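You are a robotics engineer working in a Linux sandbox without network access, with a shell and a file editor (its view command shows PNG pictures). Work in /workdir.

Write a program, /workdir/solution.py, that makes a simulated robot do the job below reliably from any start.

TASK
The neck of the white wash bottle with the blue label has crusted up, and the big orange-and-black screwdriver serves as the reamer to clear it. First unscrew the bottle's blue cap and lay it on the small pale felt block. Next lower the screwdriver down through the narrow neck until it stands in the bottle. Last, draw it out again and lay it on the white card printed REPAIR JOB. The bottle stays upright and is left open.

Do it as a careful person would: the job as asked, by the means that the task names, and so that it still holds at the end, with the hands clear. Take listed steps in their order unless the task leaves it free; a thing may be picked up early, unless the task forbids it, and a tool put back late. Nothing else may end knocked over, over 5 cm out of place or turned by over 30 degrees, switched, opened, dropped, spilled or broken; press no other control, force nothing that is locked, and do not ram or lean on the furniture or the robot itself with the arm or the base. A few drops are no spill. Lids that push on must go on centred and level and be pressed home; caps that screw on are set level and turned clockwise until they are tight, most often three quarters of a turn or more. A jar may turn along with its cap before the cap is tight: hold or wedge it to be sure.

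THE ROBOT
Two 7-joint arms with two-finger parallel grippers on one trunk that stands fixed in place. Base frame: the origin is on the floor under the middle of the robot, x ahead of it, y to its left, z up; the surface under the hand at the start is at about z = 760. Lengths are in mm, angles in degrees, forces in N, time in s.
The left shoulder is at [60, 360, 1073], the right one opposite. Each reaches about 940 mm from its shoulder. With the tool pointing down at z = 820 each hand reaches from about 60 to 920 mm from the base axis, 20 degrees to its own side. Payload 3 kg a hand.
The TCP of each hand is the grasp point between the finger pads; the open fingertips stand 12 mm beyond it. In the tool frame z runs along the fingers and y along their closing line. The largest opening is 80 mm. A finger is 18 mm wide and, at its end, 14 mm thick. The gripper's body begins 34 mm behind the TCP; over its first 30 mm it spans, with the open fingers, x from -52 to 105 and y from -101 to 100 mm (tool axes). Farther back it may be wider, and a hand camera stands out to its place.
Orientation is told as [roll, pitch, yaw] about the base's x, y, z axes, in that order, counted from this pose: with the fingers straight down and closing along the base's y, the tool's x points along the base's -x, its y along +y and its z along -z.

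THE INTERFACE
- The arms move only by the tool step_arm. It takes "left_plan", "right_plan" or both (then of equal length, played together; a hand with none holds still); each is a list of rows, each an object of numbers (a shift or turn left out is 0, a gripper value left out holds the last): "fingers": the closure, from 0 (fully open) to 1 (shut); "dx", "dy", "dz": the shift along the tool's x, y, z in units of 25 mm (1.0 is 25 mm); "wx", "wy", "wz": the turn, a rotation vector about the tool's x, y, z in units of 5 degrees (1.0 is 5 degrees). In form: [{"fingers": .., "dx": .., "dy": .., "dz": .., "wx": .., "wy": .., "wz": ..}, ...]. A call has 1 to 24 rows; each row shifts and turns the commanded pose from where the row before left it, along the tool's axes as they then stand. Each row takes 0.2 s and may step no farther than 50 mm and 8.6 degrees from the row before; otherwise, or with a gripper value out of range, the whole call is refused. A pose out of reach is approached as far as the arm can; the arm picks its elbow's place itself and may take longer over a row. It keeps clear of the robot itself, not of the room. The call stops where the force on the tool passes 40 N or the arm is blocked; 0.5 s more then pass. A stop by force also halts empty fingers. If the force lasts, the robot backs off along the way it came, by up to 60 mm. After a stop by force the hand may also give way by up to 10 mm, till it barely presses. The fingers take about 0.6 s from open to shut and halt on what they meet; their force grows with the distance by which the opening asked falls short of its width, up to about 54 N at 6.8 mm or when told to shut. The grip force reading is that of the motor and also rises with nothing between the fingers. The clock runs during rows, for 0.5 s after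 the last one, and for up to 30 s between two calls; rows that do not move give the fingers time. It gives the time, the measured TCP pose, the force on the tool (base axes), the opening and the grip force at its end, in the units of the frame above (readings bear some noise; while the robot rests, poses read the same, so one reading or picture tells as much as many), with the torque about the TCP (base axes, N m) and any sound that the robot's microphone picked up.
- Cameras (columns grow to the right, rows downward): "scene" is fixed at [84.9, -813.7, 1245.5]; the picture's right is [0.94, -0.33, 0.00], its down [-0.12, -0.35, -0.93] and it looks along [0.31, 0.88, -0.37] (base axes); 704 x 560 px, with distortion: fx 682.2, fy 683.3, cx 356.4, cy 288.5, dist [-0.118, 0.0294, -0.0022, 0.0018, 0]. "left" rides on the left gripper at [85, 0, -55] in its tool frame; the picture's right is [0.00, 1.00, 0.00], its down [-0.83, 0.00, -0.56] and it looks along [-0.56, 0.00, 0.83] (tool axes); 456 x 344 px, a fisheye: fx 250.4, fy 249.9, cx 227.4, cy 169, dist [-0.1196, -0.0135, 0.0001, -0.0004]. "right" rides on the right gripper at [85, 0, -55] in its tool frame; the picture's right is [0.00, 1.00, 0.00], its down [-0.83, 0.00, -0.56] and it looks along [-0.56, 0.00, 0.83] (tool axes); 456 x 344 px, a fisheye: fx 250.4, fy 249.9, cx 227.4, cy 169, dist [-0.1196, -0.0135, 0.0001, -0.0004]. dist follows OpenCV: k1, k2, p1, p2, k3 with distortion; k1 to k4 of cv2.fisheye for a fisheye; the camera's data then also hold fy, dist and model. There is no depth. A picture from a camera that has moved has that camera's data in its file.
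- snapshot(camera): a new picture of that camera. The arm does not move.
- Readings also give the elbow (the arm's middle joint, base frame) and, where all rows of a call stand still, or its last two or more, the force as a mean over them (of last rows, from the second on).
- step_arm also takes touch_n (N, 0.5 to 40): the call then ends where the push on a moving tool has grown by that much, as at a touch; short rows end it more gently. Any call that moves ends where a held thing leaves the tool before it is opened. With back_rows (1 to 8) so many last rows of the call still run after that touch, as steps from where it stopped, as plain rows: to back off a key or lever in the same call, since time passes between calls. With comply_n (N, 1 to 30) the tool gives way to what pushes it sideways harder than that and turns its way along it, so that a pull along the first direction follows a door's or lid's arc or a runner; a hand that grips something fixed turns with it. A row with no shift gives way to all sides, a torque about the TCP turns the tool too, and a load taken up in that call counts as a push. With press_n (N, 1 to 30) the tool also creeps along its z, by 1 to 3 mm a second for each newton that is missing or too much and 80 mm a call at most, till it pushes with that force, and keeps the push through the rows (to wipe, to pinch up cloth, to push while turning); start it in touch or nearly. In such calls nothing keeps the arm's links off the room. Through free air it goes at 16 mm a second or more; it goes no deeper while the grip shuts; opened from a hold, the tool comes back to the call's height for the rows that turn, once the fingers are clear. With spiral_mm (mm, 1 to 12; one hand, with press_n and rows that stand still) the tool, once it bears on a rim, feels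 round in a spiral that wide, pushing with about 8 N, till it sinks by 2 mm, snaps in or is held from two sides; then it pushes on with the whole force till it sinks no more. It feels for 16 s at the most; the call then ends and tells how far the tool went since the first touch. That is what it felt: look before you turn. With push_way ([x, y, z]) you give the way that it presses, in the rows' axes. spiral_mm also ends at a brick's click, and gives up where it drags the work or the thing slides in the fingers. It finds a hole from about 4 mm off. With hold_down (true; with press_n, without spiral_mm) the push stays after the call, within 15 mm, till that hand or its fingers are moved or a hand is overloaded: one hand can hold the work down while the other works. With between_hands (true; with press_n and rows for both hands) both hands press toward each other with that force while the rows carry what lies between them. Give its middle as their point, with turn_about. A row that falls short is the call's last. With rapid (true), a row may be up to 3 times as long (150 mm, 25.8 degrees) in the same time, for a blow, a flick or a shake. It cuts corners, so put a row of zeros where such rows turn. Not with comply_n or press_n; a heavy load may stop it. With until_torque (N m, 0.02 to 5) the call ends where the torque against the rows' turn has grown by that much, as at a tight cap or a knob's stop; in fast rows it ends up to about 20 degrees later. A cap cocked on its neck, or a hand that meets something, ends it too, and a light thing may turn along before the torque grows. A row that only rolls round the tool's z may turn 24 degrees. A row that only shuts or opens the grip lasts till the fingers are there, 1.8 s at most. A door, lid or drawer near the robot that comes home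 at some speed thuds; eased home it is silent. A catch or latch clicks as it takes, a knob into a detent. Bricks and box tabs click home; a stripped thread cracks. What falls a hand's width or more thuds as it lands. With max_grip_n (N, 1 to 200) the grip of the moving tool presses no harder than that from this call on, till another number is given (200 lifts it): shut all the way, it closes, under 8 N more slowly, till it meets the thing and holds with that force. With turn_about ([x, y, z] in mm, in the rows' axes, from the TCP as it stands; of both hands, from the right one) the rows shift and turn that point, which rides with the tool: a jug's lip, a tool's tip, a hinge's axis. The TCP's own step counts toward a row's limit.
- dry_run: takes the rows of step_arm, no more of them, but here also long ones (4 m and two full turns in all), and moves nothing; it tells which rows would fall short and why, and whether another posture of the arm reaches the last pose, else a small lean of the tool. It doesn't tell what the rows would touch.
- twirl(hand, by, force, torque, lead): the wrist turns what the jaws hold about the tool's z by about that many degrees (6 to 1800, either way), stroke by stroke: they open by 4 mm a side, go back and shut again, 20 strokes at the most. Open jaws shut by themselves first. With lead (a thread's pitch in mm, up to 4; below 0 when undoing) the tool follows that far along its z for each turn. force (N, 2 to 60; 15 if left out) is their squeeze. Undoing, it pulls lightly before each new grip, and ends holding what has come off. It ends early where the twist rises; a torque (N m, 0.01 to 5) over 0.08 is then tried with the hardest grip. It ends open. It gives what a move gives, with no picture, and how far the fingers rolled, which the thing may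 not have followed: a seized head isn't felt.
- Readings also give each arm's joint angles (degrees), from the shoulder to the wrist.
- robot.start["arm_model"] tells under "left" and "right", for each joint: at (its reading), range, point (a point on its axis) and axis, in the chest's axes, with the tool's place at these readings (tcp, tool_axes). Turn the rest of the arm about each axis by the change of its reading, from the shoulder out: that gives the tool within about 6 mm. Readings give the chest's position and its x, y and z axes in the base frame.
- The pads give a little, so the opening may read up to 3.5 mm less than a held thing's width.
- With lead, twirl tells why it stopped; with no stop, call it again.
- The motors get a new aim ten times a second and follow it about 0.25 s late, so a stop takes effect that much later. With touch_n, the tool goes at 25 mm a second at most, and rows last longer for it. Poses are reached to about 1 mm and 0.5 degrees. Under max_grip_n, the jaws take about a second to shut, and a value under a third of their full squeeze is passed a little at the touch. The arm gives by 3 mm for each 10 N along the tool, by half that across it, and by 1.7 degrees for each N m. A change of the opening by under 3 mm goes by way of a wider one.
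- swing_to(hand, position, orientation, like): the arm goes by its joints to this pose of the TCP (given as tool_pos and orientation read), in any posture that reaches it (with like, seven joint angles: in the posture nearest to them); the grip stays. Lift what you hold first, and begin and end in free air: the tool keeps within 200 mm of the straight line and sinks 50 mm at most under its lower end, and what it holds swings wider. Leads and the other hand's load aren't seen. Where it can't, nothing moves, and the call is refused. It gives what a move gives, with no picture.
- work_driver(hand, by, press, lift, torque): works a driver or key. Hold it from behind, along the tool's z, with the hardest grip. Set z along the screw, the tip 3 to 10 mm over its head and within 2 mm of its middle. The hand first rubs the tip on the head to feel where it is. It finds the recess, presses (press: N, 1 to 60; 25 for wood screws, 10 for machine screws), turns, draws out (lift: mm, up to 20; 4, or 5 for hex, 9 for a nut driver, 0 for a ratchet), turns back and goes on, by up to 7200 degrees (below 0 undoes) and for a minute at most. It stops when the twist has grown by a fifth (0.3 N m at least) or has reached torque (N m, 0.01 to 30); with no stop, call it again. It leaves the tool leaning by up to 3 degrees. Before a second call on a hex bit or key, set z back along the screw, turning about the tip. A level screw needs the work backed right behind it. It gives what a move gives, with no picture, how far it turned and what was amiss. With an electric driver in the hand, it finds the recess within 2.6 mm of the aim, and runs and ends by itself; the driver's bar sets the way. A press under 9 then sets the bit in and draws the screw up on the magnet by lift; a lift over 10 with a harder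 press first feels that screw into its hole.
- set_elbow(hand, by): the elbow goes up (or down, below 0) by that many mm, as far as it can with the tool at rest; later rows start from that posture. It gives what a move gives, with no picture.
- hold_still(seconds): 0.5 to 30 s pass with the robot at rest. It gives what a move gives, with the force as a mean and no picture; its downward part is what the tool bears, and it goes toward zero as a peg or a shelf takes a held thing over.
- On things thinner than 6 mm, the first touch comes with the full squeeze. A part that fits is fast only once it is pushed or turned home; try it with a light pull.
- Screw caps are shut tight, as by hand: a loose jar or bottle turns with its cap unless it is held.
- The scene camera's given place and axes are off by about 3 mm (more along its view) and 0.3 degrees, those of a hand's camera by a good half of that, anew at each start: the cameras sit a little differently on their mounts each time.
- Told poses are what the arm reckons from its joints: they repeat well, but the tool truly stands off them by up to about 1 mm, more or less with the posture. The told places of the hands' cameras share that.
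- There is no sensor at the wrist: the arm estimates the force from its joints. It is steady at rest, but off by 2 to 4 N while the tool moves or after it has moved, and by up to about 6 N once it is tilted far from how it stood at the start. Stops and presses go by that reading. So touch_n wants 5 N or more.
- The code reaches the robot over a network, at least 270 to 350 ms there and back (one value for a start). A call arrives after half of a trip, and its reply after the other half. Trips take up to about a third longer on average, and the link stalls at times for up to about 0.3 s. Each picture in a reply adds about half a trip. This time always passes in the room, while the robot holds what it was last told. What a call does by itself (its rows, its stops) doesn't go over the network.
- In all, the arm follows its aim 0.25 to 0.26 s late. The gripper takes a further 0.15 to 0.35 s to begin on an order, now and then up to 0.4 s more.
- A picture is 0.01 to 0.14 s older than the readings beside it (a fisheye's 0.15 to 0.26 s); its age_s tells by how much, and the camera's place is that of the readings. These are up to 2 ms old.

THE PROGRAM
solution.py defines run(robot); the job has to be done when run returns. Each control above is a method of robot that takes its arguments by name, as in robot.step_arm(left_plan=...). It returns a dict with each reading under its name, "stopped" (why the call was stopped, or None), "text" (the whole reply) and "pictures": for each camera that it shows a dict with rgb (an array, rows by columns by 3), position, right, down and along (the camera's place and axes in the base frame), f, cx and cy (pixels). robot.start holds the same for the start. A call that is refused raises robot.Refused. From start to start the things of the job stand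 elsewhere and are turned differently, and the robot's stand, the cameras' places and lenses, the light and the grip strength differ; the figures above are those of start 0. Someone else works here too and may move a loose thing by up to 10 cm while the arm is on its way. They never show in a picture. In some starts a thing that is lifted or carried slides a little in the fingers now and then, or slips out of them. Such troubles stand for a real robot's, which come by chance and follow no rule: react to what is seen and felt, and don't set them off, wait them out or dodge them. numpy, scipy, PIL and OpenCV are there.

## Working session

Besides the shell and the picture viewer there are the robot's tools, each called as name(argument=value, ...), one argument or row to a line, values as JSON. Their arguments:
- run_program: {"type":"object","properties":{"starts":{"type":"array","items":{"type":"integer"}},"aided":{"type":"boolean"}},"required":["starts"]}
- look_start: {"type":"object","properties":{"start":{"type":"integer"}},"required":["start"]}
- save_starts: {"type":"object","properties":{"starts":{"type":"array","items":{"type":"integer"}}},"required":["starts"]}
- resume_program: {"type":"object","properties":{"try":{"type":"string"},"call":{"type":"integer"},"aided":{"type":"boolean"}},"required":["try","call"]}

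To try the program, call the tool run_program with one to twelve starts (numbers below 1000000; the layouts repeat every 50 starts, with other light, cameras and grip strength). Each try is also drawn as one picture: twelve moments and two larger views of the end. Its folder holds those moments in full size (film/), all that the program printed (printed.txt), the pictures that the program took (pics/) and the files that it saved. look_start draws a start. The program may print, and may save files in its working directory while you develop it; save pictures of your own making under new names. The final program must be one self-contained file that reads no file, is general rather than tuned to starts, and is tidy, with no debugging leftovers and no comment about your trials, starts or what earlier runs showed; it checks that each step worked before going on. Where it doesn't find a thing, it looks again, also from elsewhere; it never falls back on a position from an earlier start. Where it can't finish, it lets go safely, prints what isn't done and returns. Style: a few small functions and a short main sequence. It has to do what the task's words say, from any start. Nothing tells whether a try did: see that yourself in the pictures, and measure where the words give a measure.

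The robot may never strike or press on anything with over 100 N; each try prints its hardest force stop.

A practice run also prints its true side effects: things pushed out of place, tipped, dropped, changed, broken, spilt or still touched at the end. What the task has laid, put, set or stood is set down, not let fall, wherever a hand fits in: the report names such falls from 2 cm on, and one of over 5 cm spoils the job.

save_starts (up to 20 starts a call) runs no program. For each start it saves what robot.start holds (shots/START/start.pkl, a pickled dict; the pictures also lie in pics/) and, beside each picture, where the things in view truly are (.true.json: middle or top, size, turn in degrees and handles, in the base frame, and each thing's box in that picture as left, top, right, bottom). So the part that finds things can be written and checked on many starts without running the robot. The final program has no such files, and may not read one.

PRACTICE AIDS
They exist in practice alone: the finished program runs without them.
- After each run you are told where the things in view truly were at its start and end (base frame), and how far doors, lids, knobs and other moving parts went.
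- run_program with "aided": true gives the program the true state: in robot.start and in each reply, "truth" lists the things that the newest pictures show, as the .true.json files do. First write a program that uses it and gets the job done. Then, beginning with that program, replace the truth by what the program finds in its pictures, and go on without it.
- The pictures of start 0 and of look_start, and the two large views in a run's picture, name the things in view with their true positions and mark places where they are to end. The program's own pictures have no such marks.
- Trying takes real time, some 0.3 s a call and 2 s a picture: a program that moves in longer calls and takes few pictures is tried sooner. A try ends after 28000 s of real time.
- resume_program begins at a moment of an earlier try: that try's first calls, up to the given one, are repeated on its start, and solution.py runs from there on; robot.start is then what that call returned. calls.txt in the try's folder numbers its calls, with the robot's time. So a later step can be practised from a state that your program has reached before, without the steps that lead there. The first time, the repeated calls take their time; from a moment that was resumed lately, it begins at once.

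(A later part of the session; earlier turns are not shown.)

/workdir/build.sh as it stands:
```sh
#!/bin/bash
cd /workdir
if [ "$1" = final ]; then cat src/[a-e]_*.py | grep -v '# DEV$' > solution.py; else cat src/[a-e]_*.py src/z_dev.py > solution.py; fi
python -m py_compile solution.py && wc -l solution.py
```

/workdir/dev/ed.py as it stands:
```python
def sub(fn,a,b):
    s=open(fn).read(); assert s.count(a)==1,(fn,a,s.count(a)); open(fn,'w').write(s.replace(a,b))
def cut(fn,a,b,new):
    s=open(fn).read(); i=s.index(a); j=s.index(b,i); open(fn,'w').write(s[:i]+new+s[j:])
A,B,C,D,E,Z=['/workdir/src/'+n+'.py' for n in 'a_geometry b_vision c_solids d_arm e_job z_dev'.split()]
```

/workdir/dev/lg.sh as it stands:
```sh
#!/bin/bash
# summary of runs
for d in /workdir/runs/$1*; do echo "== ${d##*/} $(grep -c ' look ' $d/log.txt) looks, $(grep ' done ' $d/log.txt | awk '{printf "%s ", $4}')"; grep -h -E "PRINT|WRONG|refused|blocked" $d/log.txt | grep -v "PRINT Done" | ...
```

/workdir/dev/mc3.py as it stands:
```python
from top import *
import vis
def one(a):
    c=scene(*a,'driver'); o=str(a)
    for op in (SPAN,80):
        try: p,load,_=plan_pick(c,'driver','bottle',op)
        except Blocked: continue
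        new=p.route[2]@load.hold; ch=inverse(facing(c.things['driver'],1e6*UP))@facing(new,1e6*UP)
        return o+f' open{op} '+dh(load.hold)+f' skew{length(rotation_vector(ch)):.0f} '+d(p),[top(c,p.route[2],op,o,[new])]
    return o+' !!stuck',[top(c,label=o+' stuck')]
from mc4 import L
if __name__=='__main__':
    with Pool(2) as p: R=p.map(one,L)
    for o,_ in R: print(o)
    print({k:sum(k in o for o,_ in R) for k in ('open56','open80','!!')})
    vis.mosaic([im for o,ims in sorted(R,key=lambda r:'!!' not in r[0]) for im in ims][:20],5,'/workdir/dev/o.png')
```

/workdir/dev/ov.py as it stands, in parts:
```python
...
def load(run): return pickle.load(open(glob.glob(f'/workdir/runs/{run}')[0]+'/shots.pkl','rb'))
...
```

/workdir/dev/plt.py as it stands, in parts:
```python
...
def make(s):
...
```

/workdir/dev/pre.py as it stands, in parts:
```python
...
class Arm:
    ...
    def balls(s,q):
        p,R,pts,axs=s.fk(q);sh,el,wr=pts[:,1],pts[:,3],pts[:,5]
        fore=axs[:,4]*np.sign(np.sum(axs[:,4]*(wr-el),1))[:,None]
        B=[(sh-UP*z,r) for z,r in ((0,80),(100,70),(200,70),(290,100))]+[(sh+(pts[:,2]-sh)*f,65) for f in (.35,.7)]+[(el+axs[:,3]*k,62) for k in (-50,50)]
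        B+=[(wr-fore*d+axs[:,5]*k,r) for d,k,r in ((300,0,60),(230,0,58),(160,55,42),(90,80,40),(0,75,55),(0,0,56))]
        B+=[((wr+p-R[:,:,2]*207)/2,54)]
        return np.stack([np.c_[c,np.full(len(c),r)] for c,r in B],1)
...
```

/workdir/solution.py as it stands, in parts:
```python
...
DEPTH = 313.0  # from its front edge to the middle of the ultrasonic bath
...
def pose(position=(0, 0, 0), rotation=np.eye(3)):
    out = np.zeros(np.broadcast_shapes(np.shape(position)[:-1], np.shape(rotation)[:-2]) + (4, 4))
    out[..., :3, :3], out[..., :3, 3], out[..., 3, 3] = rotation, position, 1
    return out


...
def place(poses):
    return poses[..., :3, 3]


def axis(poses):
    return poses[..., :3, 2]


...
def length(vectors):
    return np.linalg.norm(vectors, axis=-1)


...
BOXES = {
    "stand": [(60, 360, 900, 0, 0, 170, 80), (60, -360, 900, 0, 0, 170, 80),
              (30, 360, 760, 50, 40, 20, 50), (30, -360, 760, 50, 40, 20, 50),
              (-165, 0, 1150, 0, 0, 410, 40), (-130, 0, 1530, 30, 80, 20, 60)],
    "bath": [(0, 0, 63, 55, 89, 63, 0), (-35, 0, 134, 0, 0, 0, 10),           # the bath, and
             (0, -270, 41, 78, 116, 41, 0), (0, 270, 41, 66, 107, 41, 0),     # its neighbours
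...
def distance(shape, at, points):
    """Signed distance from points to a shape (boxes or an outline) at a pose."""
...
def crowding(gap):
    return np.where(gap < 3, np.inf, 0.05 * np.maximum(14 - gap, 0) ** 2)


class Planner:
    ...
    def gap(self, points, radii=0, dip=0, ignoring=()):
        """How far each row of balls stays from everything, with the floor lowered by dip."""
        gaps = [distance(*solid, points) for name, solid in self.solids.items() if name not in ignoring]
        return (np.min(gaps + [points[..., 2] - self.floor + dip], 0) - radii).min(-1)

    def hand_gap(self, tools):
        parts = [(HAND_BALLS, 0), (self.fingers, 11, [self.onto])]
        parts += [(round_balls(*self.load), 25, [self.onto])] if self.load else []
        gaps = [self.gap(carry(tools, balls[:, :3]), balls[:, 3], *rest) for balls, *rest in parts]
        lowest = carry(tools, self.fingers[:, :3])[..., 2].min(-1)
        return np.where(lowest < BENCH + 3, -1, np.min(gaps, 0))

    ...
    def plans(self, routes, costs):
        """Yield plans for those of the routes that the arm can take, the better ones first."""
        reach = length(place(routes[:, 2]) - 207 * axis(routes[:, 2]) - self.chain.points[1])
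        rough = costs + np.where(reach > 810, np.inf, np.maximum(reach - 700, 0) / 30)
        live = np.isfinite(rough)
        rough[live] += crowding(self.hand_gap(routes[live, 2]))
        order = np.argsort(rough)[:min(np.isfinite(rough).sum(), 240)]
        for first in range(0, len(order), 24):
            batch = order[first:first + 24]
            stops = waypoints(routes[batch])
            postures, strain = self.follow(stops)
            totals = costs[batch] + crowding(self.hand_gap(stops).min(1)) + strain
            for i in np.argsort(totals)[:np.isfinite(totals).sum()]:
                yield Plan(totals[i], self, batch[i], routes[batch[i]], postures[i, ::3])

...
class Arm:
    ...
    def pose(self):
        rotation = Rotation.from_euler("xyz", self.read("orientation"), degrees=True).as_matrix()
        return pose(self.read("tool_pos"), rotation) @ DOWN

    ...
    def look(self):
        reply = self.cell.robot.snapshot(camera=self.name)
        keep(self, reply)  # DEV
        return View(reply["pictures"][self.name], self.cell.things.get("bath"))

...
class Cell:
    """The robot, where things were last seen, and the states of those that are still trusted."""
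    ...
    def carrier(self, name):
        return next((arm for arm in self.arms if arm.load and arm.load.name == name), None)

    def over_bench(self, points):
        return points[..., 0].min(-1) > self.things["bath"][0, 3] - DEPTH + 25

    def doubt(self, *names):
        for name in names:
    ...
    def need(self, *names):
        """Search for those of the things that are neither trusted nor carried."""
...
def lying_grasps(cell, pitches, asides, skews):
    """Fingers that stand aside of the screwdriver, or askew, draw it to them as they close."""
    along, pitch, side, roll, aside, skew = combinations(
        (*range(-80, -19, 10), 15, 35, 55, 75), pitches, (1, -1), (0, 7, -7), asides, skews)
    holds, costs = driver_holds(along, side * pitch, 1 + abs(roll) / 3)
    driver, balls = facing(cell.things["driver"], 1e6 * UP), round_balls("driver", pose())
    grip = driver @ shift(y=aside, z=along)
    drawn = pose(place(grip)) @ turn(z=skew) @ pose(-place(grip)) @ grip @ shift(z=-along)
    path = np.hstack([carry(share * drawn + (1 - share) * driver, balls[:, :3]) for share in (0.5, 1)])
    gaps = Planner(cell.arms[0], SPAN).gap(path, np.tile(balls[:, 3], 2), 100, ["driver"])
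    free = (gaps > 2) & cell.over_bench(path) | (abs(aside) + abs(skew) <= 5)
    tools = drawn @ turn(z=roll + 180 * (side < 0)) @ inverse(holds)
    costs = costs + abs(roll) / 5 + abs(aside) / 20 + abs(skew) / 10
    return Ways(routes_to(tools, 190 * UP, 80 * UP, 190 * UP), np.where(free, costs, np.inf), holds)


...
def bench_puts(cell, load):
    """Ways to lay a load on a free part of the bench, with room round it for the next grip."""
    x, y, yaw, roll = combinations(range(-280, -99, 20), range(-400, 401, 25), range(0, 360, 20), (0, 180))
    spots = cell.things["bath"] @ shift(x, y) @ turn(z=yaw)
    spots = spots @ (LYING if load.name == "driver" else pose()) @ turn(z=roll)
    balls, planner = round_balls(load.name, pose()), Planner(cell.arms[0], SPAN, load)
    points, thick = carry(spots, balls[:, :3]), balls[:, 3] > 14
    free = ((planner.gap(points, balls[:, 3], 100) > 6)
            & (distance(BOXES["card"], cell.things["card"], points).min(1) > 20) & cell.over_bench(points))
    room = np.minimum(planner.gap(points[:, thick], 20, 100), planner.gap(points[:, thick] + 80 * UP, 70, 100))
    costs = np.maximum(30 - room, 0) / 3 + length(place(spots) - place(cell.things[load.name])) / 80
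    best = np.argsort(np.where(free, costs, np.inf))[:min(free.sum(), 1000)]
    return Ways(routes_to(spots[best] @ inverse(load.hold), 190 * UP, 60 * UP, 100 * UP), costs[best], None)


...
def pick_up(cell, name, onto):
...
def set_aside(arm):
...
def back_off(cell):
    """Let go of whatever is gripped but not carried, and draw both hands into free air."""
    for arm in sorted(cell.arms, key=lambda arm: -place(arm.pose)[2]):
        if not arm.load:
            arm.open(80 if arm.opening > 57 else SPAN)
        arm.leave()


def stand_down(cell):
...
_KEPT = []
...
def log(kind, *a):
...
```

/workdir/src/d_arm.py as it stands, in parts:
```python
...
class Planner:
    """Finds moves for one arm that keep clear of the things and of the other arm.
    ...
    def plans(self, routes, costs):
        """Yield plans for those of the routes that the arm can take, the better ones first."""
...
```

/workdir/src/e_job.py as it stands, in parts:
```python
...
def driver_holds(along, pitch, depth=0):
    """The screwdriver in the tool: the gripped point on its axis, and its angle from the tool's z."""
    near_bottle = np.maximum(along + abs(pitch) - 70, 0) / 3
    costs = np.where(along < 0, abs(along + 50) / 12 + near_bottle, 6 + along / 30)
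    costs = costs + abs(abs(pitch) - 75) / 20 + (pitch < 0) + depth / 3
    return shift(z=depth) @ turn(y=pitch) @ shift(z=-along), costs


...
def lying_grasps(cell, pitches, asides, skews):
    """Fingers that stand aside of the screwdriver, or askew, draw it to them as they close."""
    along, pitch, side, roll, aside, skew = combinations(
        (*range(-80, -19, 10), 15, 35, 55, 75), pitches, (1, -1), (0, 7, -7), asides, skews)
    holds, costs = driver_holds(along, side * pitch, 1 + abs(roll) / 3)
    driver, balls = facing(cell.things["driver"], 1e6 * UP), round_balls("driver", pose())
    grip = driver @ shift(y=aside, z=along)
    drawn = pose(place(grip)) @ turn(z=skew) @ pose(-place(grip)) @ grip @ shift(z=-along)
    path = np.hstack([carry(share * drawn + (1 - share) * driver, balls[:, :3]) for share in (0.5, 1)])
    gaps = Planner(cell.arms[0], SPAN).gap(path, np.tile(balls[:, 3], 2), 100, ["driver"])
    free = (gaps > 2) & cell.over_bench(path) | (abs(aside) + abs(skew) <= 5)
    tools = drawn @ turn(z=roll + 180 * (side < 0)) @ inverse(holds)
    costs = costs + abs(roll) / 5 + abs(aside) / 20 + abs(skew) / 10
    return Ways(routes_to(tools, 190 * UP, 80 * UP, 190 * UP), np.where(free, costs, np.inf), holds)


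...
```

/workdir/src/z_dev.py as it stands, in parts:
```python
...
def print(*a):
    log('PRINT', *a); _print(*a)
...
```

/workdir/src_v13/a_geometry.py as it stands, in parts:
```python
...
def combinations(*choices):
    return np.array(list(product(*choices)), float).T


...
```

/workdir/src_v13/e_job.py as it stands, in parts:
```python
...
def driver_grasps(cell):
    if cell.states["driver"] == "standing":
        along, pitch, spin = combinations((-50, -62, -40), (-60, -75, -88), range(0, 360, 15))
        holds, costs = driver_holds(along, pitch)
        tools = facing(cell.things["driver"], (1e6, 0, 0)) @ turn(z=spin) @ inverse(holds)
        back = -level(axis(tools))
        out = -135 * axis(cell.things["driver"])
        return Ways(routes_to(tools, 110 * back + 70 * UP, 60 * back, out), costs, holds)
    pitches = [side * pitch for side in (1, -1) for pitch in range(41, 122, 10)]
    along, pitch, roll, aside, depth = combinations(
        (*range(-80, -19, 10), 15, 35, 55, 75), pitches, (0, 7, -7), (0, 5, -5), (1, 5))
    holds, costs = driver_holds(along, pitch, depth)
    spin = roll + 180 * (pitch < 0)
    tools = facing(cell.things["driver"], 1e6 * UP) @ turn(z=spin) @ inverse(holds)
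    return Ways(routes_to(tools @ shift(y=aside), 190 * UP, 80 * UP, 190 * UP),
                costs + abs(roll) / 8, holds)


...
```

```bash
cd /workdir && cat > /tmp/e1.py <<'EOF'
import sys; sys.path.insert(0,'/workdir/dev')
from ed import *
sub(E,'''    along, pitch, side, roll, aside, skew = combinations(
        (*range(-80, -19, 10), 15, 35, 55, 75), pitches, (1, -1), (0, 7, -7), asides, skews)
    holds, costs = driver_holds(along, side * pitch, 1 + abs(roll) / 3)
''','''    along, pitch, side, roll, aside, skew, depth = combinations(
        (*range(-80, -19, 10), 15, 35, 55, 70, 82), pitches, (1, -1), (0, 7, -7), asides, skews, (1, 5))
    holds, costs = driver_holds(along, side * pitch, depth)
''')
sub(E,"abs(roll) / 5","abs(roll) / 8")
EOF
python /tmp/e1.py && ./build.sh && cd dev && time python mc3.py
```

```text
1276 solution.py
(59, 0) open80 (t55 p-91) skew15 R c20.0 g6
(1, 0) !!stuck
(1, 5) open80 (t70 p-91) skew0 R c16.2 g10
(2, 2) !!stuck
(2, 6) open80 (t70 p91) skew15 L c15.8 g11
(3, 4) open80 (t-82 p71) skew15 L c15.5 g3
(3, 7) open80 (t-71 p51) skew30 L c12.1 g6
(4, 2) open80 (t-82 p71) skew15 L c14.4 g4
(4, 4) open80 (t-82 p71) skew15 L c15.2 g4
(4, 7) open80 (t-70 p-91) skew0 R c15.1 g3
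(5, 1) open80 (t-70 p71) skew30 R c8.3 g10
(6, 1) open80 (t82 p91) skew15 L c18.2 g7
(7, 1) open80 (t-50 p91) skew30 L c12.6 g6
(7, 3) !!stuck
(9, 1) open80 (t-83 p51) skew30 L c16.9 g3
(9, 2) open80 (t15 p-91) skew30 R c18.3 g7
(9, 3) open80 (t-53 p51) skew30 L c13.8 g4
(9, 5) open80 (t-71 p51) skew30 L c13.4 g4
(9, 6) open80 (t-62 p71) skew0 L c9.4 g6
(9, 7) open80 (t-62 p71) skew0 L c9.4 g6
(12, 4) open80 (t-40 p91) skew15 L c14.2 g4
(14, 1) open80 (t82 p91) skew15 R c19.2 g7
(16, 3) open80 (t82 p91) skew0 L c19.2 g4
(16, 5) open56 (t82 p91) skew0 L c18.9 g3
(17, 0) open56 (t82 p-91) skew0 L c17.2 g8
(17, 1) open80 (t82 p-91) skew0 R c21.3 g3
(17, 5) open80 (t70 p91) skew0 L c15.4 g9
(18, 4) open80 (t-72 p71) skew15 R c13.9 g4
(21, 3) open80 (t37 p111) skew30 R c18.3 g10
(21, 5) open80 (t15 p91) skew15 R c17.5 g7
(22, 5) open80 (t82 p-91) skew15 R c17.9 g9
(22, 6) open80 (t82 p-91) skew15 R c19.3 g7
(22, 7) open80 (t82 p-91) skew15 R c16.7 g12
(25, 0) open80 (t-81 p51) skew15 R c14.7 g3
(26, 4) open80 (t-60 p71) skew0 L c8.9 g4
(30, 2) open80 (t82 p91) skew15 L c17.7 g7
(30, 3) open80 (t70 p91) skew15 L c17.9 g7
(30, 4) open56 (t82 p91) skew0 L c16.8 g6
(31, 1) open80 (t70 p91) skew15 L c16.7 g9
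(31, 6) !!stuck
(33, 5) open80 (t82 p-91) skew0 L c20.6 g4
{'open56': 3, 'open80': 34, '!!': 4}
real	3m52.074s
user	5m47.408s
sys	1m1.081s
```

View /workdir/dev/o.png

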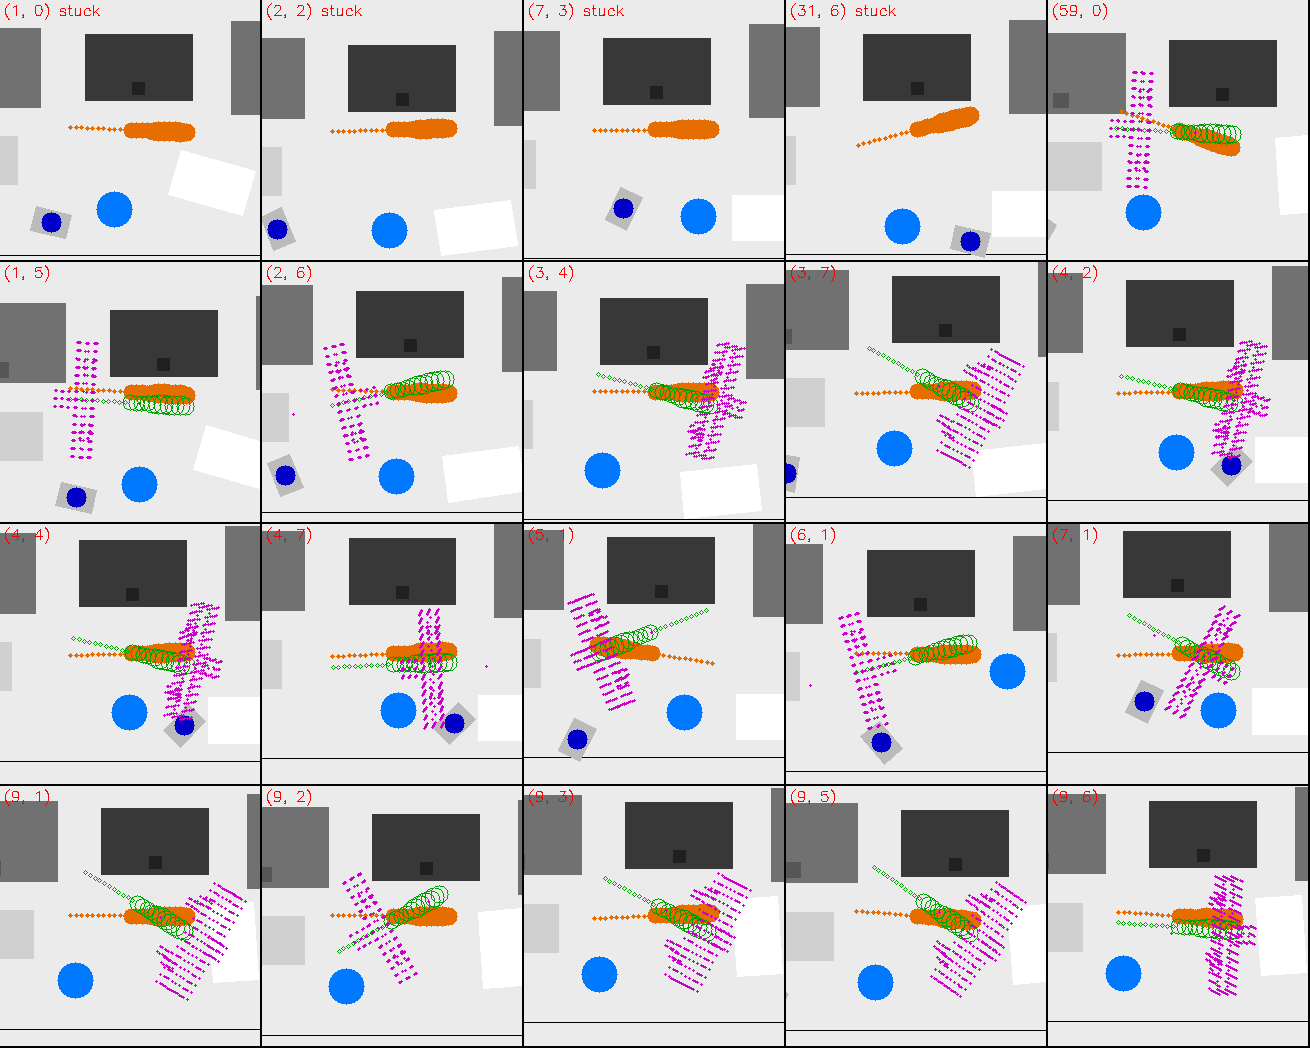

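```bash
cd /workdir && cat > /tmp/e1.py <<'EOF'
import sys; sys.path.insert(0,'/workdir/dev')
from ed import *
sub(D,'''        live = np.isfinite(rough)
        rough[live] += crowding(self.hand_gap(routes[live, 2]))
''','''        for part in np.array_split(np.flatnonzero(np.isfinite(rough)), len(rough) // 500 + 1):
            rough[part] += crowding(self.hand_gap(routes[part, 2]))
''')
EOF
python /tmp/e1.py && ./build.sh && cat > dev/t_loose.py <<'EOF'

_lying = lying_grasps
_CASES = [(-50, 71, 18, 0), (-70, 51, 9, 30), (-80, 71, 9, 15), (-20, 91, 9, 30), (15, 91, 18, 30), (55, 91, 18, 15), (70, 91, 27, 15), (82, 91, 27, 15), (82, 91, 27, 0), (-80, 51, 9, 30)]
def _test(robot):
    global lying_grasps
    cell = Cell(robot)
    cell.need("bottle", "block", "driver", "card")
    for a, p, s, k in _CASES:
        def lying_grasps(cell, pitches, asides, skews):
            w = _lying(cell, range(51, 112, 20), range(-27, 28, 9), range(-30, 31, 15))
            along, pitch, side, roll, aside, skew, depth = combinations((*range(-80, -19, 10), 15, 35, 55, 70, 82), range(51, 112, 20), (1, -1), (0, 7, -7), range(-27, 28, 9), range(-30, 31, 15), (1, 5))
            ok = (along == a) & (pitch == p) & (abs(aside) == s) & (abs(skew) == k) & (len(skews) > 1)
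            return w._replace(costs=np.where(ok, w.costs, np.inf))
        log('PRINT case', a, p, s, k)
        try:
            cell.need("driver")
            arm = pick_up(cell, "driver", "card")
            v = arm.look(); t = _KEPT[-1]['truth'].get('driver')
            want = arm.pose @ arm.load.hold
            if t:
                h, c = np.array(t['handles'][0]), np.array(t['centre']); dirn = (c - h) / length(c - h)
                log('PRINT held', arm.opening, 'off(tool)', (c - place(want)) @ arm.pose[:3, :3], 'angle', np.degrees(np.arccos(dirn @ axis(want))), 'tilt', t['tilt'])
            set_aside(arm)
        except Mishap as e:
            log('PRINT fail', e); back_off(cell)
            if cell.carrier("driver"): set_aside(cell.carrier("driver"))
    stand_down(cell)
_run = _test
EOF
cat dev/t_loose.py >> solution.py
```

```text
1276 solution.py
```

run_program(
  starts=[77,63],
  aided=true,
)

```text
start 77: the program ran to its end; ended at 41 s after 15 calls; force stops 0; side effects: none; picture: runs/016_start77/film.png
truly, at the start (base frame, mm): board wash bottle middle [435.0, -121.0, 839.0], turned -3.0 degrees; felt polishing block middle [409.0, 141.0, 772.0], turned -30.0 degrees; cross screwdriver middle [363.0, 32.0, 775.0], turned 166.0 degrees; wash bottle top [435.0, -121.0, 764.0], turned -3.0 degrees; index card middle [335.0, -170.0, 761.0], turned 90.0 degrees; mics drawer middle [727.0, -493.0, 944.0], slid to 0.0 (shut 0.0, open 95.0); ultrasonic bath lid middle [579.0, 20.0, 883.0], turned to -0.0 degrees (shut 0.0, open 105.0); screen heater key middle [504.0, -280.0, 788.0], slid to -0.0 (shut 0.0, open 2.0); blue screen heater middle [580.0, -250.0, 800.0], turned 90.0 degrees; cameras drawer middle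 [727.0, -493.0, 866.0], slid to 0.0 (shut 0.0, open 95.0); blue bottle cap middle [435.0, -121.0, 913.0], turned -3.0 degrees; ports drawer middle [727.0, -576.0, 944.0], slid to 0.0 (shut 0.0, open 95.0); grey spares cabinet middle [732.0, -535.0, 880.0], turned 90.0 degrees; cracked screen middle [415.0, -280.0, 768.0], turned 94.0 degrees; steel ultrasonic bath plug middle [823.0, 20.0, 860.0], turned -90.0 degrees; red broken phone middle [415.0, -280.0, 763.0], turned 94.0 degrees
truly, at the end (base frame, mm): board wash bottle middle [435.0, -121.0, 839.0], turned -3.0 degrees; felt polishing block middle [409.0, 141.0, 772.0], turned -30.0 degrees; cross screwdriver middle [363.0, 32.0, 775.0], turned 166.0 degrees; wash bottle top [435.0, -121.0, 764.0], turned -3.0 degrees; index card middle [335.0, -170.0, 761.0], turned 90.0 degrees; mics drawer middle [727.0, -493.0, 944.0], slid to 0.0 (shut 0.0, open 95.0); ports drawer middle [727.0, -576.0, 944.0], slid to 0.0 (shut 0.0, open 95.0)
truly, parts that move: mics drawer slides from 0 (shut) to 95 (open) mm: 0 at the start, 0 to 0 on the way, 0 at the end; ultrasonic bath lid turns from 0 (shut) to 105 (open) degrees: -0 at the start, -0 to -0 on the way, -0 at the end; screen heater key slides from 0 (shut) to 2 (open) mm: -0 at the start, -0 to -0 on the way, -0 at the end; cameras drawer slides from 0 (shut) to 95 (open) mm: 0 at the start, 0 to 0 on the way, 0 at the end; ports drawer slides from 0 (shut) to 95 (open) mm: 0 at the start, 0 to 0 on the way, 0 at the end; curing box lid turns from 0 (shut) to 105 (open) degrees: -0 at the start, -0 to -0 on the way, -0 at the end; ultrasonic bath key slides from 0 (shut) to 2 (open) mm: -0 at the start, -0 to -0 on the way, -0 at the end; curing box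 key slides from 0 (shut) to 2 (open) mm: -0 at the start, -0 to -0 on the way, -0 at the end

start 63: the program ran to its end; ended at 38 s after 12 calls; force stops 0; side effects: none; picture: runs/016_start63/film.png
truly, at the start (base frame, mm): board wash bottle middle [436.0, -87.0, 839.0], turned -104.0 degrees; felt polishing block middle [326.0, 261.0, 772.0], turned -27.0 degrees; cross screwdriver middle [357.0, 160.0, 775.0], turned -163.0 degrees; wash bottle top [436.0, -87.0, 764.0], turned -104.0 degrees; index card middle [335.0, -170.0, 761.0], turned 90.0 degrees; curing box lid middle [580.0, 290.0, 836.0], turned to -0.0 degrees (shut 0.0, open 105.0); blue bottle cap middle [436.0, -87.0, 913.0], turned -104.0 degrees; white UV curing box plug middle [823.0, 290.0, 860.0], turned -90.0 degrees; ultrasonic bath lid middle [579.0, 20.0, 883.0], turned to -0.0 degrees (shut 0.0, open 105.0); white UV curing box middle [580.0, 290.0, 794.0], turned 90.0 degrees; screen heater key middle [504.0, -280.0, 788.0], slid to -0.0 (shut 0.0, open 2.0); curing box key middle [516.0, 260.0, 785.0], slid to -0.0 (shut 0.0, open 2.0); white UV curing box cord middle [743.0, 299.0, 774.0]; blue screen heater middle [580.0, -250.0, 800.0], turned 90.0 degrees; cracked screen middle [415.0, -280.0, 768.0], turned 94.0 degrees; steel ultrasonic bath plug middle [823.0, 20.0, 860.0], turned -90.0 degrees
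truly, at the end (base frame, mm): board wash bottle middle [436.0, -87.0, 839.0], turned -104.0 degrees; felt polishing block middle [326.0, 261.0, 772.0], turned -27.0 degrees; cross screwdriver middle [357.0, 160.0, 775.0], turned -163.0 degrees; wash bottle top [436.0, -87.0, 764.0], turned -104.0 degrees; index card middle [335.0, -170.0, 761.0], turned 90.0 degrees; mics drawer middle [727.0, -493.0, 944.0], slid to 0.0 (shut 0.0, open 95.0); ports drawer middle [727.0, -576.0, 944.0], slid to 0.0 (shut 0.0, open 95.0)
truly, parts that move: curing box lid turns from 0 (shut) to 105 (open) degrees: -0 at the start, -0 to -0 on the way, -0 at the end; ultrasonic bath lid turns from 0 (shut) to 105 (open) degrees: -0 at the start, -0 to -0 on the way, -0 at the end; screen heater key slides from 0 (shut) to 2 (open) mm: -0 at the start, -0 to -0 on the way, -0 at the end; curing box key slides from 0 (shut) to 2 (open) mm: -0 at the start, -0 to -0 on the way, -0 at the end; ultrasonic bath key slides from 0 (shut) to 2 (open) mm: -0 at the start, -0 to -0 on the way, -0 at the end; mics drawer slides from 0 (shut) to 95 (open) mm: 0 at the start, 0 to 0 on the way, 0 at the end; battery charger key slides from 0 (shut) to 2 (open) mm: -0 at the start, -0 to -0 on the way, -0 at the end; ports drawer slides from 0 (shut) to 95 (open) mm: 0 at the start, 0 to 0 on the way, 0 at the end
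```

```bash
cd /workdir && dev/lg.sh 016 200
```

```text
== 016_start63 4 looks, 
  6.9 PRINT case -50 71 18 0
  9.1 PRINT fail there is no way to pick up the driver
  9.1 PRINT case -70 51 9 30
 10.6 PRINT fail there is no way to pick up the driver
 10.6 PRINT case -80 71 9 15
 12.1 PRINT fail there is no way to pick up the driver
 12.1 PRINT case -20 91 9 30
 13.9 PRINT fail there is no way to pick up the driver
 13.9 PRINT case 15 91 18 30
 15.4 PRINT fail there is no way to pick up the driver
 15.4 PRINT case 55 91 18 15
 16.9 PRINT fail there is no way to pick up the driver
 16.9 PRINT case 70 91 27 15
 18.1 PRINT fail there is no way to pick up the driver
 18.1 PRINT case 82 91 27 15
 19.4 PRINT fail there is no way to pick up the driver
 19.4 PRINT case 82 91 27 0
 20.8 PRINT fail there is no way to pick up the driver
 20.8 PRINT case -80 51 9 30
 22.1 PRINT fail there is no way to pick up the driver
== 016_start77 5 looks, 
  8.2 PRINT case -50 71 18 0
  9.8 PRINT fail there is no way to pick up the driver
  9.8 PRINT case -70 51 9 30
 11.2 PRINT fail there is no way to pick up the driver
 11.2 PRINT case -80 71 9 15
 12.7 PRINT fail there is no way to pick up the driver
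 12.7 PRINT case -20 91 9 30
 14.2 PRINT fail there is no way to pick up the driver
 14.2 PRINT case 15 91 18 30
 15.6 PRINT fail there is no way to pick up the driver
 15.6 PRINT case 55 91 18 15
 16.9 PRINT fail there is no way to pick up the driver
 16.9 PRINT case 70 91 27 15
 18.2 PRINT fail there is no way to pick up the driver
 18.2 PRINT case 82 91 27 15
 19.5 PRINT fail there is no way to pick up the driver
 19.5 PRINT case 82 91 27 0
 20.9 PRINT fail there is no way to pick up the driver
 20.9 PRINT case -80 51 9 30
 22.2 PRINT fail there is no way to pick up the driver
```

```bash
cd /workdir && cat > /tmp/t1.py <<'EOF'
import sys; sys.path.insert(0,'/workdir/dev')
from top import *
c=make(27)
w=S._lying(c, range(51, 112, 20), range(-27, 28, 9), range(-30, 31, 15))
along, pitch, side, roll, aside, skew, depth = combinations((*range(-80, -19, 10), 15, 35, 55, 70, 82), range(51, 112, 20), (1, -1), (0, 7, -7), range(-27, 28, 9), range(-30, 31, 15), (1, 5))
for a,p,s,k in S._CASES:
    ok = (along == a) & (pitch == p) & (abs(aside) == s) & (abs(skew) == k)
    g=Planner(c.arms[0],80).hand_gap(w.routes[ok,2])
    print(a,p,s,k,ok.sum(),np.isfinite(w.costs[ok]).sum(),g.max(), np.isfinite(w.costs[ok][g>3]).sum(), len(list(Planner(c.arms[0],80).plans(w.routes,np.where(ok,w.costs,np.inf)))))
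EOF
python /tmp/t1.py; grep -v "swing\|err" runs/016_start77/log.txt | head -30 | cut -c1-150
```

```text
-50 71 18 0 24 0 6.215644836425781 0 0
-70 51 9 30 48 0 -1.0 0 0
-80 71 9 15 48 0 0.7485427856445312 0 0
-20 91 9 30 48 0 16.054718017578125 0 0
15 91 18 30 48 0 10.289921760559082 0 0
55 91 18 15 48 0 13.641362340249884 0 0
70 91 27 15 48 0 7.2006072998046875 0 0
82 91 27 15 48 0 7.2006072998046875 0 0
82 91 27 0 24 0 10.273483276367188 0 0
-80 51 9 30 48 0 -1.0 0 0
  0.5 enter L cost 7.74 [567.3 200.0 1155.0 | -0 -167 -0] gap 388.94 links 73.31 [10 3 6 101 3 89 16]
  0.6 look 0 L t 3.50
  0.8 recognise bath 1.26 shut [578.1 18.4 760.0 | 0 0 0] 1
  1.2 enter L cost 6.92 [456.8 278.4 994.5 | -0 -142 -0] gap 135.62 links 73.30 [1 5 8 123 5 90 7]
  1.2 slide L [567 200 1155] miss 1.02 0.42 [11 3 5 100 4 90 16] F [-1 0 -0] 
  1.2 look 1 L t 7.40
  1.4 recognise bottle 0.54 open [504.7 451.8 760.0 | -0 -0 -135] 1
  1.9 recognise block 1.14 lying [407.5 142.5 760.0 | 0 0 151] 1
  3.1 recognise driver 1.09 lying [361.3 35.4 773.0 | -11 -92 -11] 1
  4.6 recognise card 1.11 lying [335.6 -166.1 760.0 | 0 0 90] 1
  5.1 enter L cost 7.09 [376.4 88.4 1011.6 | -0 -162 -0] gap 174.17 links 73.28 [20 -10 16 137 14 68 28]
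  5.1 look 2 L t 13.30
  5.6 recognise bottle 0.95 open [440.6 -129.1 760.0 | 0 0 90] 2
  6.1 enter R cost 7.20 [376.4 -81.6 1011.6 | -0 -162 -0] gap 174.17 links 73.27 [2 -11 34 136 17 69 26]
  6.2 look 3 R t 19.60
  6.8 recognise bottle 0.98 shut [435.2 -123.8 760.0 | 0 0 0] 3
  7.3 enter R cost 6.84 [376.4 -271.6 1011.6 | -0 -162 -0] gap 164.13 links 73.07 [-3 -25 15 150 10 72 6]
  7.3 look 4 R t 22.80
  8.2 recognise bottle 1.11 shut [434.9 -121.7 760.0 | 0 0 0] 4
  8.2 PRINT case -50 71 18 0
  9.8 PRINT fail there is no way to pick up the driver
  9.8 slide R [376 -272 1012] miss 1.11 0.28 [-2 -25 15 150 10 72 6] F [0 -0 1] 
  9.8 PRINT case -70 51 9 30
 11.2 PRINT fail there is no way to pick up the driver
 11.2 PRINT case -80 71 9 15
 12.7 PRINT fail there is no way to pick up the driver
 12.7 PRINT case -20 91 9 30
 14.2 PRINT fail there is no way to pick up the driver
 14.2 PRINT case 15 91 18 30
 15.6 PRINT fail there is no way to pick up the driver
```

```bash
cd /workdir && cat > /tmp/e1.py <<'EOF'
import sys; sys.path.insert(0,'/workdir/dev')
from ed import *
sub(E,"    free = (gaps > 2) & cell.over_bench(path) | (abs(aside) + abs(skew) <= 5)\n","    free = (gaps > 2) | (abs(aside) + abs(skew) <= 5)\n")
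sub(D,'''    def over_bench(self, points):
        return points[..., 0].min(-1) > self.things["bath"][0, 3] - DEPTH + 25

''','')
sub(E,'''    free = ((planner.gap(points, balls[:, 3], 100) > 6)
            & (distance(BOXES["card"], cell.things["card"], points).min(1) > 20) & cell.over_bench(points))
''','''    free = ((planner.gap(points, balls[:, 3], 100) > 6)
            & (distance(BOXES["card"], cell.things["card"], points).min(1) > 20)
            & (points[..., 0].min(1) > cell.things["bath"][0, 3] - DEPTH + 25))
''')
sub('/workdir/dev/t_loose.py',"(-70, 51, 9, 30), (-80, 71, 9, 15)","(-70, 71, 9, 30), (-80, 91, 9, 15)")
sub('/workdir/dev/t_loose.py',"(-80, 51, 9, 30)","(-80, 51, 0, 30)")
EOF
python /tmp/e1.py && ./build.sh && cat dev/t_loose.py >> solution.py
```

```text
1274 solution.py
```

run_program(
  starts=[63,69],
  aided=true,
)

```text
start 63: the program ran to its end; ended at 354 s after 184 calls; force stops 1, the hardest at 40 N; side effects: none; picture: runs/017_start63/film.png
truly, at the start (base frame, mm): board wash bottle middle [436.0, -87.0, 839.0], turned -104.0 degrees; felt polishing block middle [326.0, 261.0, 772.0], turned -27.0 degrees; cross screwdriver middle [357.0, 160.0, 775.0], turned -163.0 degrees; wash bottle top [436.0, -87.0, 764.0], turned -104.0 degrees; index card middle [335.0, -170.0, 761.0], turned 90.0 degrees; curing box lid middle [580.0, 290.0, 836.0], turned to -0.0 degrees (shut 0.0, open 105.0); blue bottle cap middle [436.0, -87.0, 913.0], turned -104.0 degrees; white UV curing box plug middle [823.0, 290.0, 860.0], turned -90.0 degrees; ultrasonic bath lid middle [579.0, 20.0, 883.0], turned to -0.0 degrees (shut 0.0, open 105.0); white UV curing box middle [580.0, 290.0, 794.0], turned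 90.0 degrees; screen heater key middle [504.0, -280.0, 788.0], slid to -0.0 (shut 0.0, open 2.0); curing box key middle [516.0, 260.0, 785.0], slid to -0.0 (shut 0.0, open 2.0); white UV curing box cord middle [743.0, 299.0, 774.0]; blue screen heater middle [580.0, -250.0, 800.0], turned 90.0 degrees; cracked screen middle [415.0, -280.0, 768.0], turned 94.0 degrees; steel ultrasonic bath plug middle [823.0, 20.0, 860.0], turned -90.0 degrees
truly, at the end (base frame, mm): board wash bottle middle [436.0, -87.0, 839.0], turned -104.0 degrees; felt polishing block middle [326.0, 261.0, 772.0], turned -27.0 degrees; cross screwdriver middle [404.0, 69.0, 772.0], turned 28.0 degrees; wash bottle top [436.0, -87.0, 764.0], turned -104.0 degrees; index card middle [335.0, -170.0, 761.0], turned 90.0 degrees; mics drawer middle [727.0, -493.0, 944.0], slid to 0.0 (shut 0.0, open 95.0); ports drawer middle [727.0, -576.0, 944.0], slid to 0.0 (shut 0.0, open 95.0)
truly, parts that move: curing box lid turns from 0 (shut) to 105 (open) degrees: -0 at the start, -0 to -0 on the way, -0 at the end; ultrasonic bath lid turns from 0 (shut) to 105 (open) degrees: -0 at the start, -0 to -0 on the way, -0 at the end; screen heater key slides from 0 (shut) to 2 (open) mm: -0 at the start, -0 to -0 on the way, -0 at the end; curing box key slides from 0 (shut) to 2 (open) mm: -0 at the start, -0 to -0 on the way, -0 at the end; ultrasonic bath key slides from 0 (shut) to 2 (open) mm: -0 at the start, -0 to -0 on the way, -0 at the end; mics drawer slides from 0 (shut) to 95 (open) mm: 0 at the start, 0 to 0 on the way, 0 at the end; battery charger key slides from 0 (shut) to 2 (open) mm: -0 at the start, -0 to -0 on the way, -0 at the end; ports drawer slides from 0 (shut) to 95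 (open) mm: 0 at the start, 0 to 0 on the way, 0 at the end

start 69: the program ran to its end; ended at 268 s after 120 calls; force stops 0; side effects: none; picture: runs/017_start69/film.png
truly, at the start (base frame, mm): board wash bottle middle [412.0, 22.0, 839.0], turned -22.0 degrees; felt polishing block middle [317.0, 187.0, 772.0], turned 28.0 degrees; cross screwdriver middle [369.0, 106.0, 775.0], turned 2.0 degrees; wash bottle top [412.0, 22.0, 764.0], turned -22.0 degrees; index card middle [300.0, -134.0, 761.0], turned -88.0 degrees; curing box lid middle [580.0, 340.0, 836.0], turned to -0.0 degrees (shut 0.0, open 105.0); white UV curing box middle [580.0, 340.0, 794.0], turned 90.0 degrees; curing box key middle [516.0, 310.0, 785.0], slid to -0.0 (shut 0.0, open 2.0); ultrasonic bath lid middle [579.0, 70.0, 883.0], turned to -0.0 degrees (shut 0.0, open 105.0); blue screen heater middle [580.0, -200.0, 800.0], turned 90.0 degrees; white UV curing box plug middle [823.0, 340.0, 860.0], turned -90.0 degrees; mics drawer middle [727.0, -444.0, 944.0], slid to 0.0 (shut 0.0, open 95.0); screen heater key middle [503.0, -230.0, 788.0], slid to -0.0 (shut 0.0, open 2.0); clear glass guard middle [425.0, 350.0, 769.0], turned 87.0 degrees; gold phone middle [425.0, 350.0, 764.0], turned 87.0 degrees; blue bottle cap middle [412.0, 22.0, 913.0], turned -22.0 degrees
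truly, at the end (base frame, mm): board wash bottle middle [412.0, 22.0, 839.0], turned -22.0 degrees; felt polishing block middle [317.0, 187.0, 772.0], turned 28.0 degrees; cross screwdriver middle [336.0, 385.0, 775.0], turned -90.0 degrees; wash bottle top [412.0, 22.0, 764.0], turned -22.0 degrees; index card middle [300.0, -134.0, 761.0], turned -88.0 degrees; mics drawer middle [727.0, -444.0, 944.0], slid to 0.0 (shut 0.0, open 95.0); ports drawer middle [727.0, -527.0, 944.0], slid to 0.0 (shut 0.0, open 95.0)
truly, parts that move: curing box lid turns from 0 (shut) to 105 (open) degrees: -0 at the start, -0 to -0 on the way, -0 at the end; curing box key slides from 0 (shut) to 2 (open) mm: -0 at the start, -0 to -0 on the way, -0 at the end; ultrasonic bath lid turns from 0 (shut) to 105 (open) degrees: -0 at the start, -0 to -0 on the way, -0 at the end; mics drawer slides from 0 (shut) to 95 (open) mm: 0 at the start, 0 to 0 on the way, 0 at the end; screen heater key slides from 0 (shut) to 2 (open) mm: -0 at the start, -0 to -0 on the way, -0 at the end; ultrasonic bath key slides from 0 (shut) to 2 (open) mm: -0 at the start, -0 to -0 on the way, -0 at the end; ports drawer slides from 0 (shut) to 95 (open) mm: 0 at the start, 0 to 0 on the way, 0 at the end; battery charger key slides from 0 (shut) to 2 (open) mm: -0 at the start, -0 to -0 on the way, -0 at the end
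```

```bash
cd /workdir && dev/lg.sh 017 200
```

```text
== 017_start63 42 looks, 
  7.4 PRINT case -50 71 18 0
 12.6 PRINT held 31.70 off(tool) [4 1 -2] angle 3.69 tilt 10
 13.6 PRINT case -70 71 9 30
 19.1 PRINT held 31.90 off(tool) [6 7 -2] angle 7.19 tilt 10
 20.2 PRINT case -80 91 9 15
 25.5 PRINT held 31.00 off(tool) [3 9 -4] angle 9.05 tilt 2
 26.4 PRINT case -20 91 9 30
 30.8 PRINT held 25.30 off(tool) [-5 0 -3] angle 3.07 tilt 11
 31.8 PRINT case 15 91 18 30
 37.2 PRINT held 4.80 off(tool) [-4 0 -2] angle 3.69 tilt 19
 38.2 PRINT case 55 91 18 15
 43.5 PRINT held 4.80 off(tool) [-1 0 -0] angle 2.62 tilt 15
 44.4 PRINT case 70 91 27 15
 49.2 PRINT held 4.60 off(tool) [-2 2 -3] angle 2.18 tilt 48
 50.1 PRINT case 82 91 27 15
 54.8 PRINT held 5.10 off(tool) [1 3 3] angle 5.75 tilt 49
 55.8 PRINT case 82 91 27 0
 60.7 PRINT held 5.10 off(tool) [2 4 -1] angle 2.89 tilt 52
 61.9 PRINT case -80 51 0 30
 67.4 PRINT fail the left hand did not get its grip
== 017_start69 27 looks, 
  9.1 PRINT case -50 71 18 0
 13.9 PRINT held 31.90 off(tool) [-1 -5 -2] angle 5.93 tilt 11
 15.0 PRINT case -70 71 9 30
 16.5 PRINT fail there is no way to pick up the driver
 16.5 PRINT case -80 91 9 15
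 21.7 PRINT held 33.20 off(tool) [-2 -12 -2] angle 10.17 tilt 0
 22.6    WRONG driver [353.0 320.0 773.0 | 57 80 -54] lying {'name': 'cross screwdriver', 'centre': [353.0, 320.0, 775.0], 'size': [204.0, 34.0, 31.0], 'yaw': -71.0, 'tilt': 0, 'foot_top_z': [760.0, 7
 22.6 PRINT case -20 91 9 30
 25.8 PRINT fail there is no way to pick up the driver
 25.8 PRINT case 15 91 18 30
 27.4 PRINT fail there is no way to pick up the driver
 27.4 PRINT case 55 91 18 15
 28.9 PRINT fail there is no way to pick up the driver
 28.9 PRINT case 70 91 27 15
 33.3 PRINT held 5.10 off(tool) [6 -0 -2] angle 2.95 tilt 6
 34.3 PRINT case 82 91 27 15
 37.5    WRONG driver [344.0 346.0 773.0 | 77 67 -74] lying {'name': 'cross screwdriver', 'centre': [344.0, 346.0, 775.0], 'size': [204.0, 34.0, 31.0], 'yaw': -98.0, 'tilt': 0, 'foot_top_z': [760.0, 7
 37.5 PRINT fail the driver is not to be seen where it was
 37.5 PRINT case 82 91 27 0
 43.8 PRINT held 5.50 off(tool) [-9 1 -3] angle 4.10 tilt 11
 44.7 PRINT case -80 51 0 30
 48.7 PRINT held 31.90 off(tool) [5 -13 0] angle 10.50 tilt 7
```

```bash
cd /workdir && grep -n "passed its limit" runs/017_start63/log.txt | cut -c1-250; grep -n "lower" runs/017_start6*/log.txt | cut -c1-100; grep -B3 "WRONG" runs/017_start69/log.txt | cut -c1-170; sed -n 128,185p runs/015_start72/log.txt | grep -v swing | cut -c1-220; cat dev/sh.py
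```

```text
runs/017_start63/log.txt:50: 13.3 lower left True 0.62
runs/017_start63/log.txt:77: 19.9 lower left True -0.52
runs/017_start63/log.txt:104: 26.1 lower left True 0.62
runs/017_start63/log.txt:131: 31.5 lower left True 1.16
runs/017_start63/log.txt:158: 37.9 lower left True -0.00
runs/017_start63/log.txt:185: 44.0 lower left True 1.49
runs/017_start63/log.txt:212: 49.8 lower left True -0.22
runs/017_start63/log.txt:239: 55.5 lower left True -0.50
runs/017_start63/log.txt:265: 61.5 lower left True -0.20
runs/017_start69/log.txt:49: 14.5 lower right True 0.62
runs/017_start69/log.txt:78: 22.4 lower right True 0.22
runs/017_start69/log.txt:121: 34.0 lower right True -0.92
runs/017_start69/log.txt:169: 44.3 lower right True -0.80
runs/017_start69/log.txt:197: 49.4 lower left True -1.40
 22.4 slide R [328 394 878] miss 1.44 0.30 [56 63 28 54 -25 64 -22] F [-1 0 -3] 
 22.4 look 10 R t 102.60
 22.6 recognise driver 0.93 lying [354.4 318.8 773.0 | 86 -61 81] 1
 22.6    WRONG driver [353.0 320.0 773.0 | 57 80 -54] lying {'name': 'cross screwdriver', 'centre': [353.0, 320.0, 775.0], 'size': [204.0, 34.0, 31.0], 'yaw': -71.0, 'til
--
 37.3 slide R [283 321 854] miss 0.93 0.31 [42 50 37 88 -37 50 -152] F [-2 -2 -1] 
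 37.3 look 17 R t 174.90
 37.5 recognise driver 0.85 lying [344.9 347.8 773.0 | 65 -76 61] 1
 37.5    WRONG driver [344.0 346.0 773.0 | 77 67 -74] lying {'name': 'cross screwdriver', 'centre': [344.0, 346.0, 775.0], 'size': [204.0, 34.0, 31.0], 'yaw': -98.0, 'til
 26.2 enter L cost 1.83 [465.5 -88.0 967.3 | 108 62 -77] gap 19.29 links 73.06 [16 24 16 116 74 70 -136]
 26.3 enter R cost 6.54 [362.5 -70.8 1118.0 | 13 152 -3] gap 12.46 links 72.73 [19 -37 30 149 -6 49 59]
 26.8 slide L [465 -88 1089] miss 1.03 0.14 [14 12 18 115 72 76 -124] F [-0 -5 -1] 
 26.8 look 18 R t 195.10
 26.9 recognise bottle 2.07 open [472.3 -92.2 760.0 | 0 0 180] 1
 26.9    err [5.3, -3.2, 0.0]
 26.9 look 19 L t 195.10
 27.0 gauge L [465.6 -89.8 1039.7 | -152 -93 -2] 0.53 hold [46.3 0.4 18.3 | -1 73 -3] was [47.3 0.0 17.3 | 0 71 0]
 27.0    true {'centre': [470.0, -85.0, 1040.0], 'size': [204.0, 34.0, 31.0], 'yaw': 49.0, 'tilt': 84, 'foot_top_z': [937.0, 1144.0], 'handles': [[466.0, -90.0, 1096.0]]}
 27.0 slide L [473 -88 1089] miss 0.99 0.44 [14 15 18 112 71 79 -126] F [-2 -6 -1] 
 27.0 look 20 R t 197.30
 27.2 recognise bottle 2.05 open [472.4 -92.3 760.0 | 0 0 180] 1
 27.2    err [5.4, -3.3, 0.0]
 27.2 look 21 L t 197.30
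 27.2 gauge L [471.8 -93.0 1039.2 | -156 -90 1] 0.58 hold [46.1 0.8 18.5 | -0 73 -3] was [46.3 0.4 18.3 | -1 73 -3]
 27.2    true {'centre': [477.0, -88.0, 1040.0], 'size': [204.0, 34.0, 31.0], 'yaw': 26.0, 'tilt': 86, 'foot_top_z': [936.0, 1143.0], 'handles': [[472.0, -90.0, 1096.0]]}
 27.2 slide L [473 -88 1089] miss 0.34 0.33 [14 15 18 112 71 79 -126] F [-2 -6 -3] 
 27.2 slide L [473 -88 973] miss 97.30 0.42 [14 16 18 112 71 78 -128] F [-1 -8 -1] stopped in row 6 (left hand): the force on the tool changed by as much as was asked; the commanded pose now lies on the row's line, as fa
 27.2 lower left True 103.29
 27.2 PRINT While trying to stand the screwdriver in the bottle: the driver did not come to rest where it should.
 27.2 slide L [473 -88 1089] miss 0.55 0.15 [14 15 18 112 72 78 -126] F [-1 -6 -1] 
 27.2 slide L [465 -88 1132] miss 0.36 0.38 [14 9 18 114 72 77 -120] F [-0 -8 -3] 
 27.8 enter R cost 8.90 [389.1 -122.6 1129.5 | -162 -29 -56] gap 26.82 links 72.48 [51 -45 -15 161 -42 33 -133]
 28.2 look 22 R t 214.40
 28.4 recognise bottle 1.63 open [465.2 -89.4 760.0 | 0 0 180] 1
 28.4    err [-1.8, -0.4, 0.0]
 29.1 enter L cost 1.07 [465.4 -84.9 966.5 | 108 58 -78] gap 13.15 links 73.01 [13 26 19 115 72 72 -138]
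 29.3 enter R cost 6.47 [528.6 -171.9 1118.0 | -147 73 35] gap 17.28 links 73.33 [-1 -3 13 115 25 81 -122]
 29.3 slide L [465 -85 1089] miss 0.65 0.16 [13 14 18 114 72 78 -127] F [-1 -5 -1] 
 29.3 look 23 R t 228.80
 29.4 recognise bottle 2.29 open [465.3 -85.0 760.0 | -0 -0 -90] 1
 29.4    err [-1.7, 4.0, 0.0]
 29.4 look 24 L t 228.80
 29.5 gauge L [467.9 -84.8 1035.9 | 165 72 4] 0.48 hold [51.0 0.1 13.9 | 7 75 8] was [46.1 0.8 18.5 | -0 73 -3]
 29.5    true {'centre': [470.0, -83.0, 1039.0], 'size': [204.0, 34.0, 31.0], 'yaw': 32.0, 'tilt': 84, 'foot_top_z': [936.0, 1143.0], 'handles': [[464.0, -87.0, 1095.0]]}
 29.5 PRINT While trying to stand the screwdriver in the bottle: a thing has moved.
 29.5 slide L [465 -85 1132] miss 0.47 0.21 [13 10 18 112 72 80 -122] F [-2 -5 -1] 
 30.0 enter R cost 7.45 [376.6 -85.0 1129.5 | 170 -0 59] gap 27.18 links 72.53 [17 -43 29 156 -11 35 -128]
import sys,pickle; sys.path.insert(0,'/workdir/dev')
from vis import *
import glob
run=sys.argv[1]; d=glob.glob(f'/workdir/runs/{run}*')[0] if not run.startswith('/') else run
sh=pickle.load(open(d+'/shots.pkl','rb'))
idx=[int(a) for a in sys.argv[2:]] or range(len(sh))
ims=[]
for i in idx:
    im=sh[i]['pic']['rgb'].copy(); cv2.putText(im,str(i)+sh[i]['cam'][0],(3,18),0,.6,(255,255,0),2); ims.append(im)
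mosaic(ims,min(3,len(ims)) if len(ims)<10 else 4,'/workdir/dev/o.png')
```

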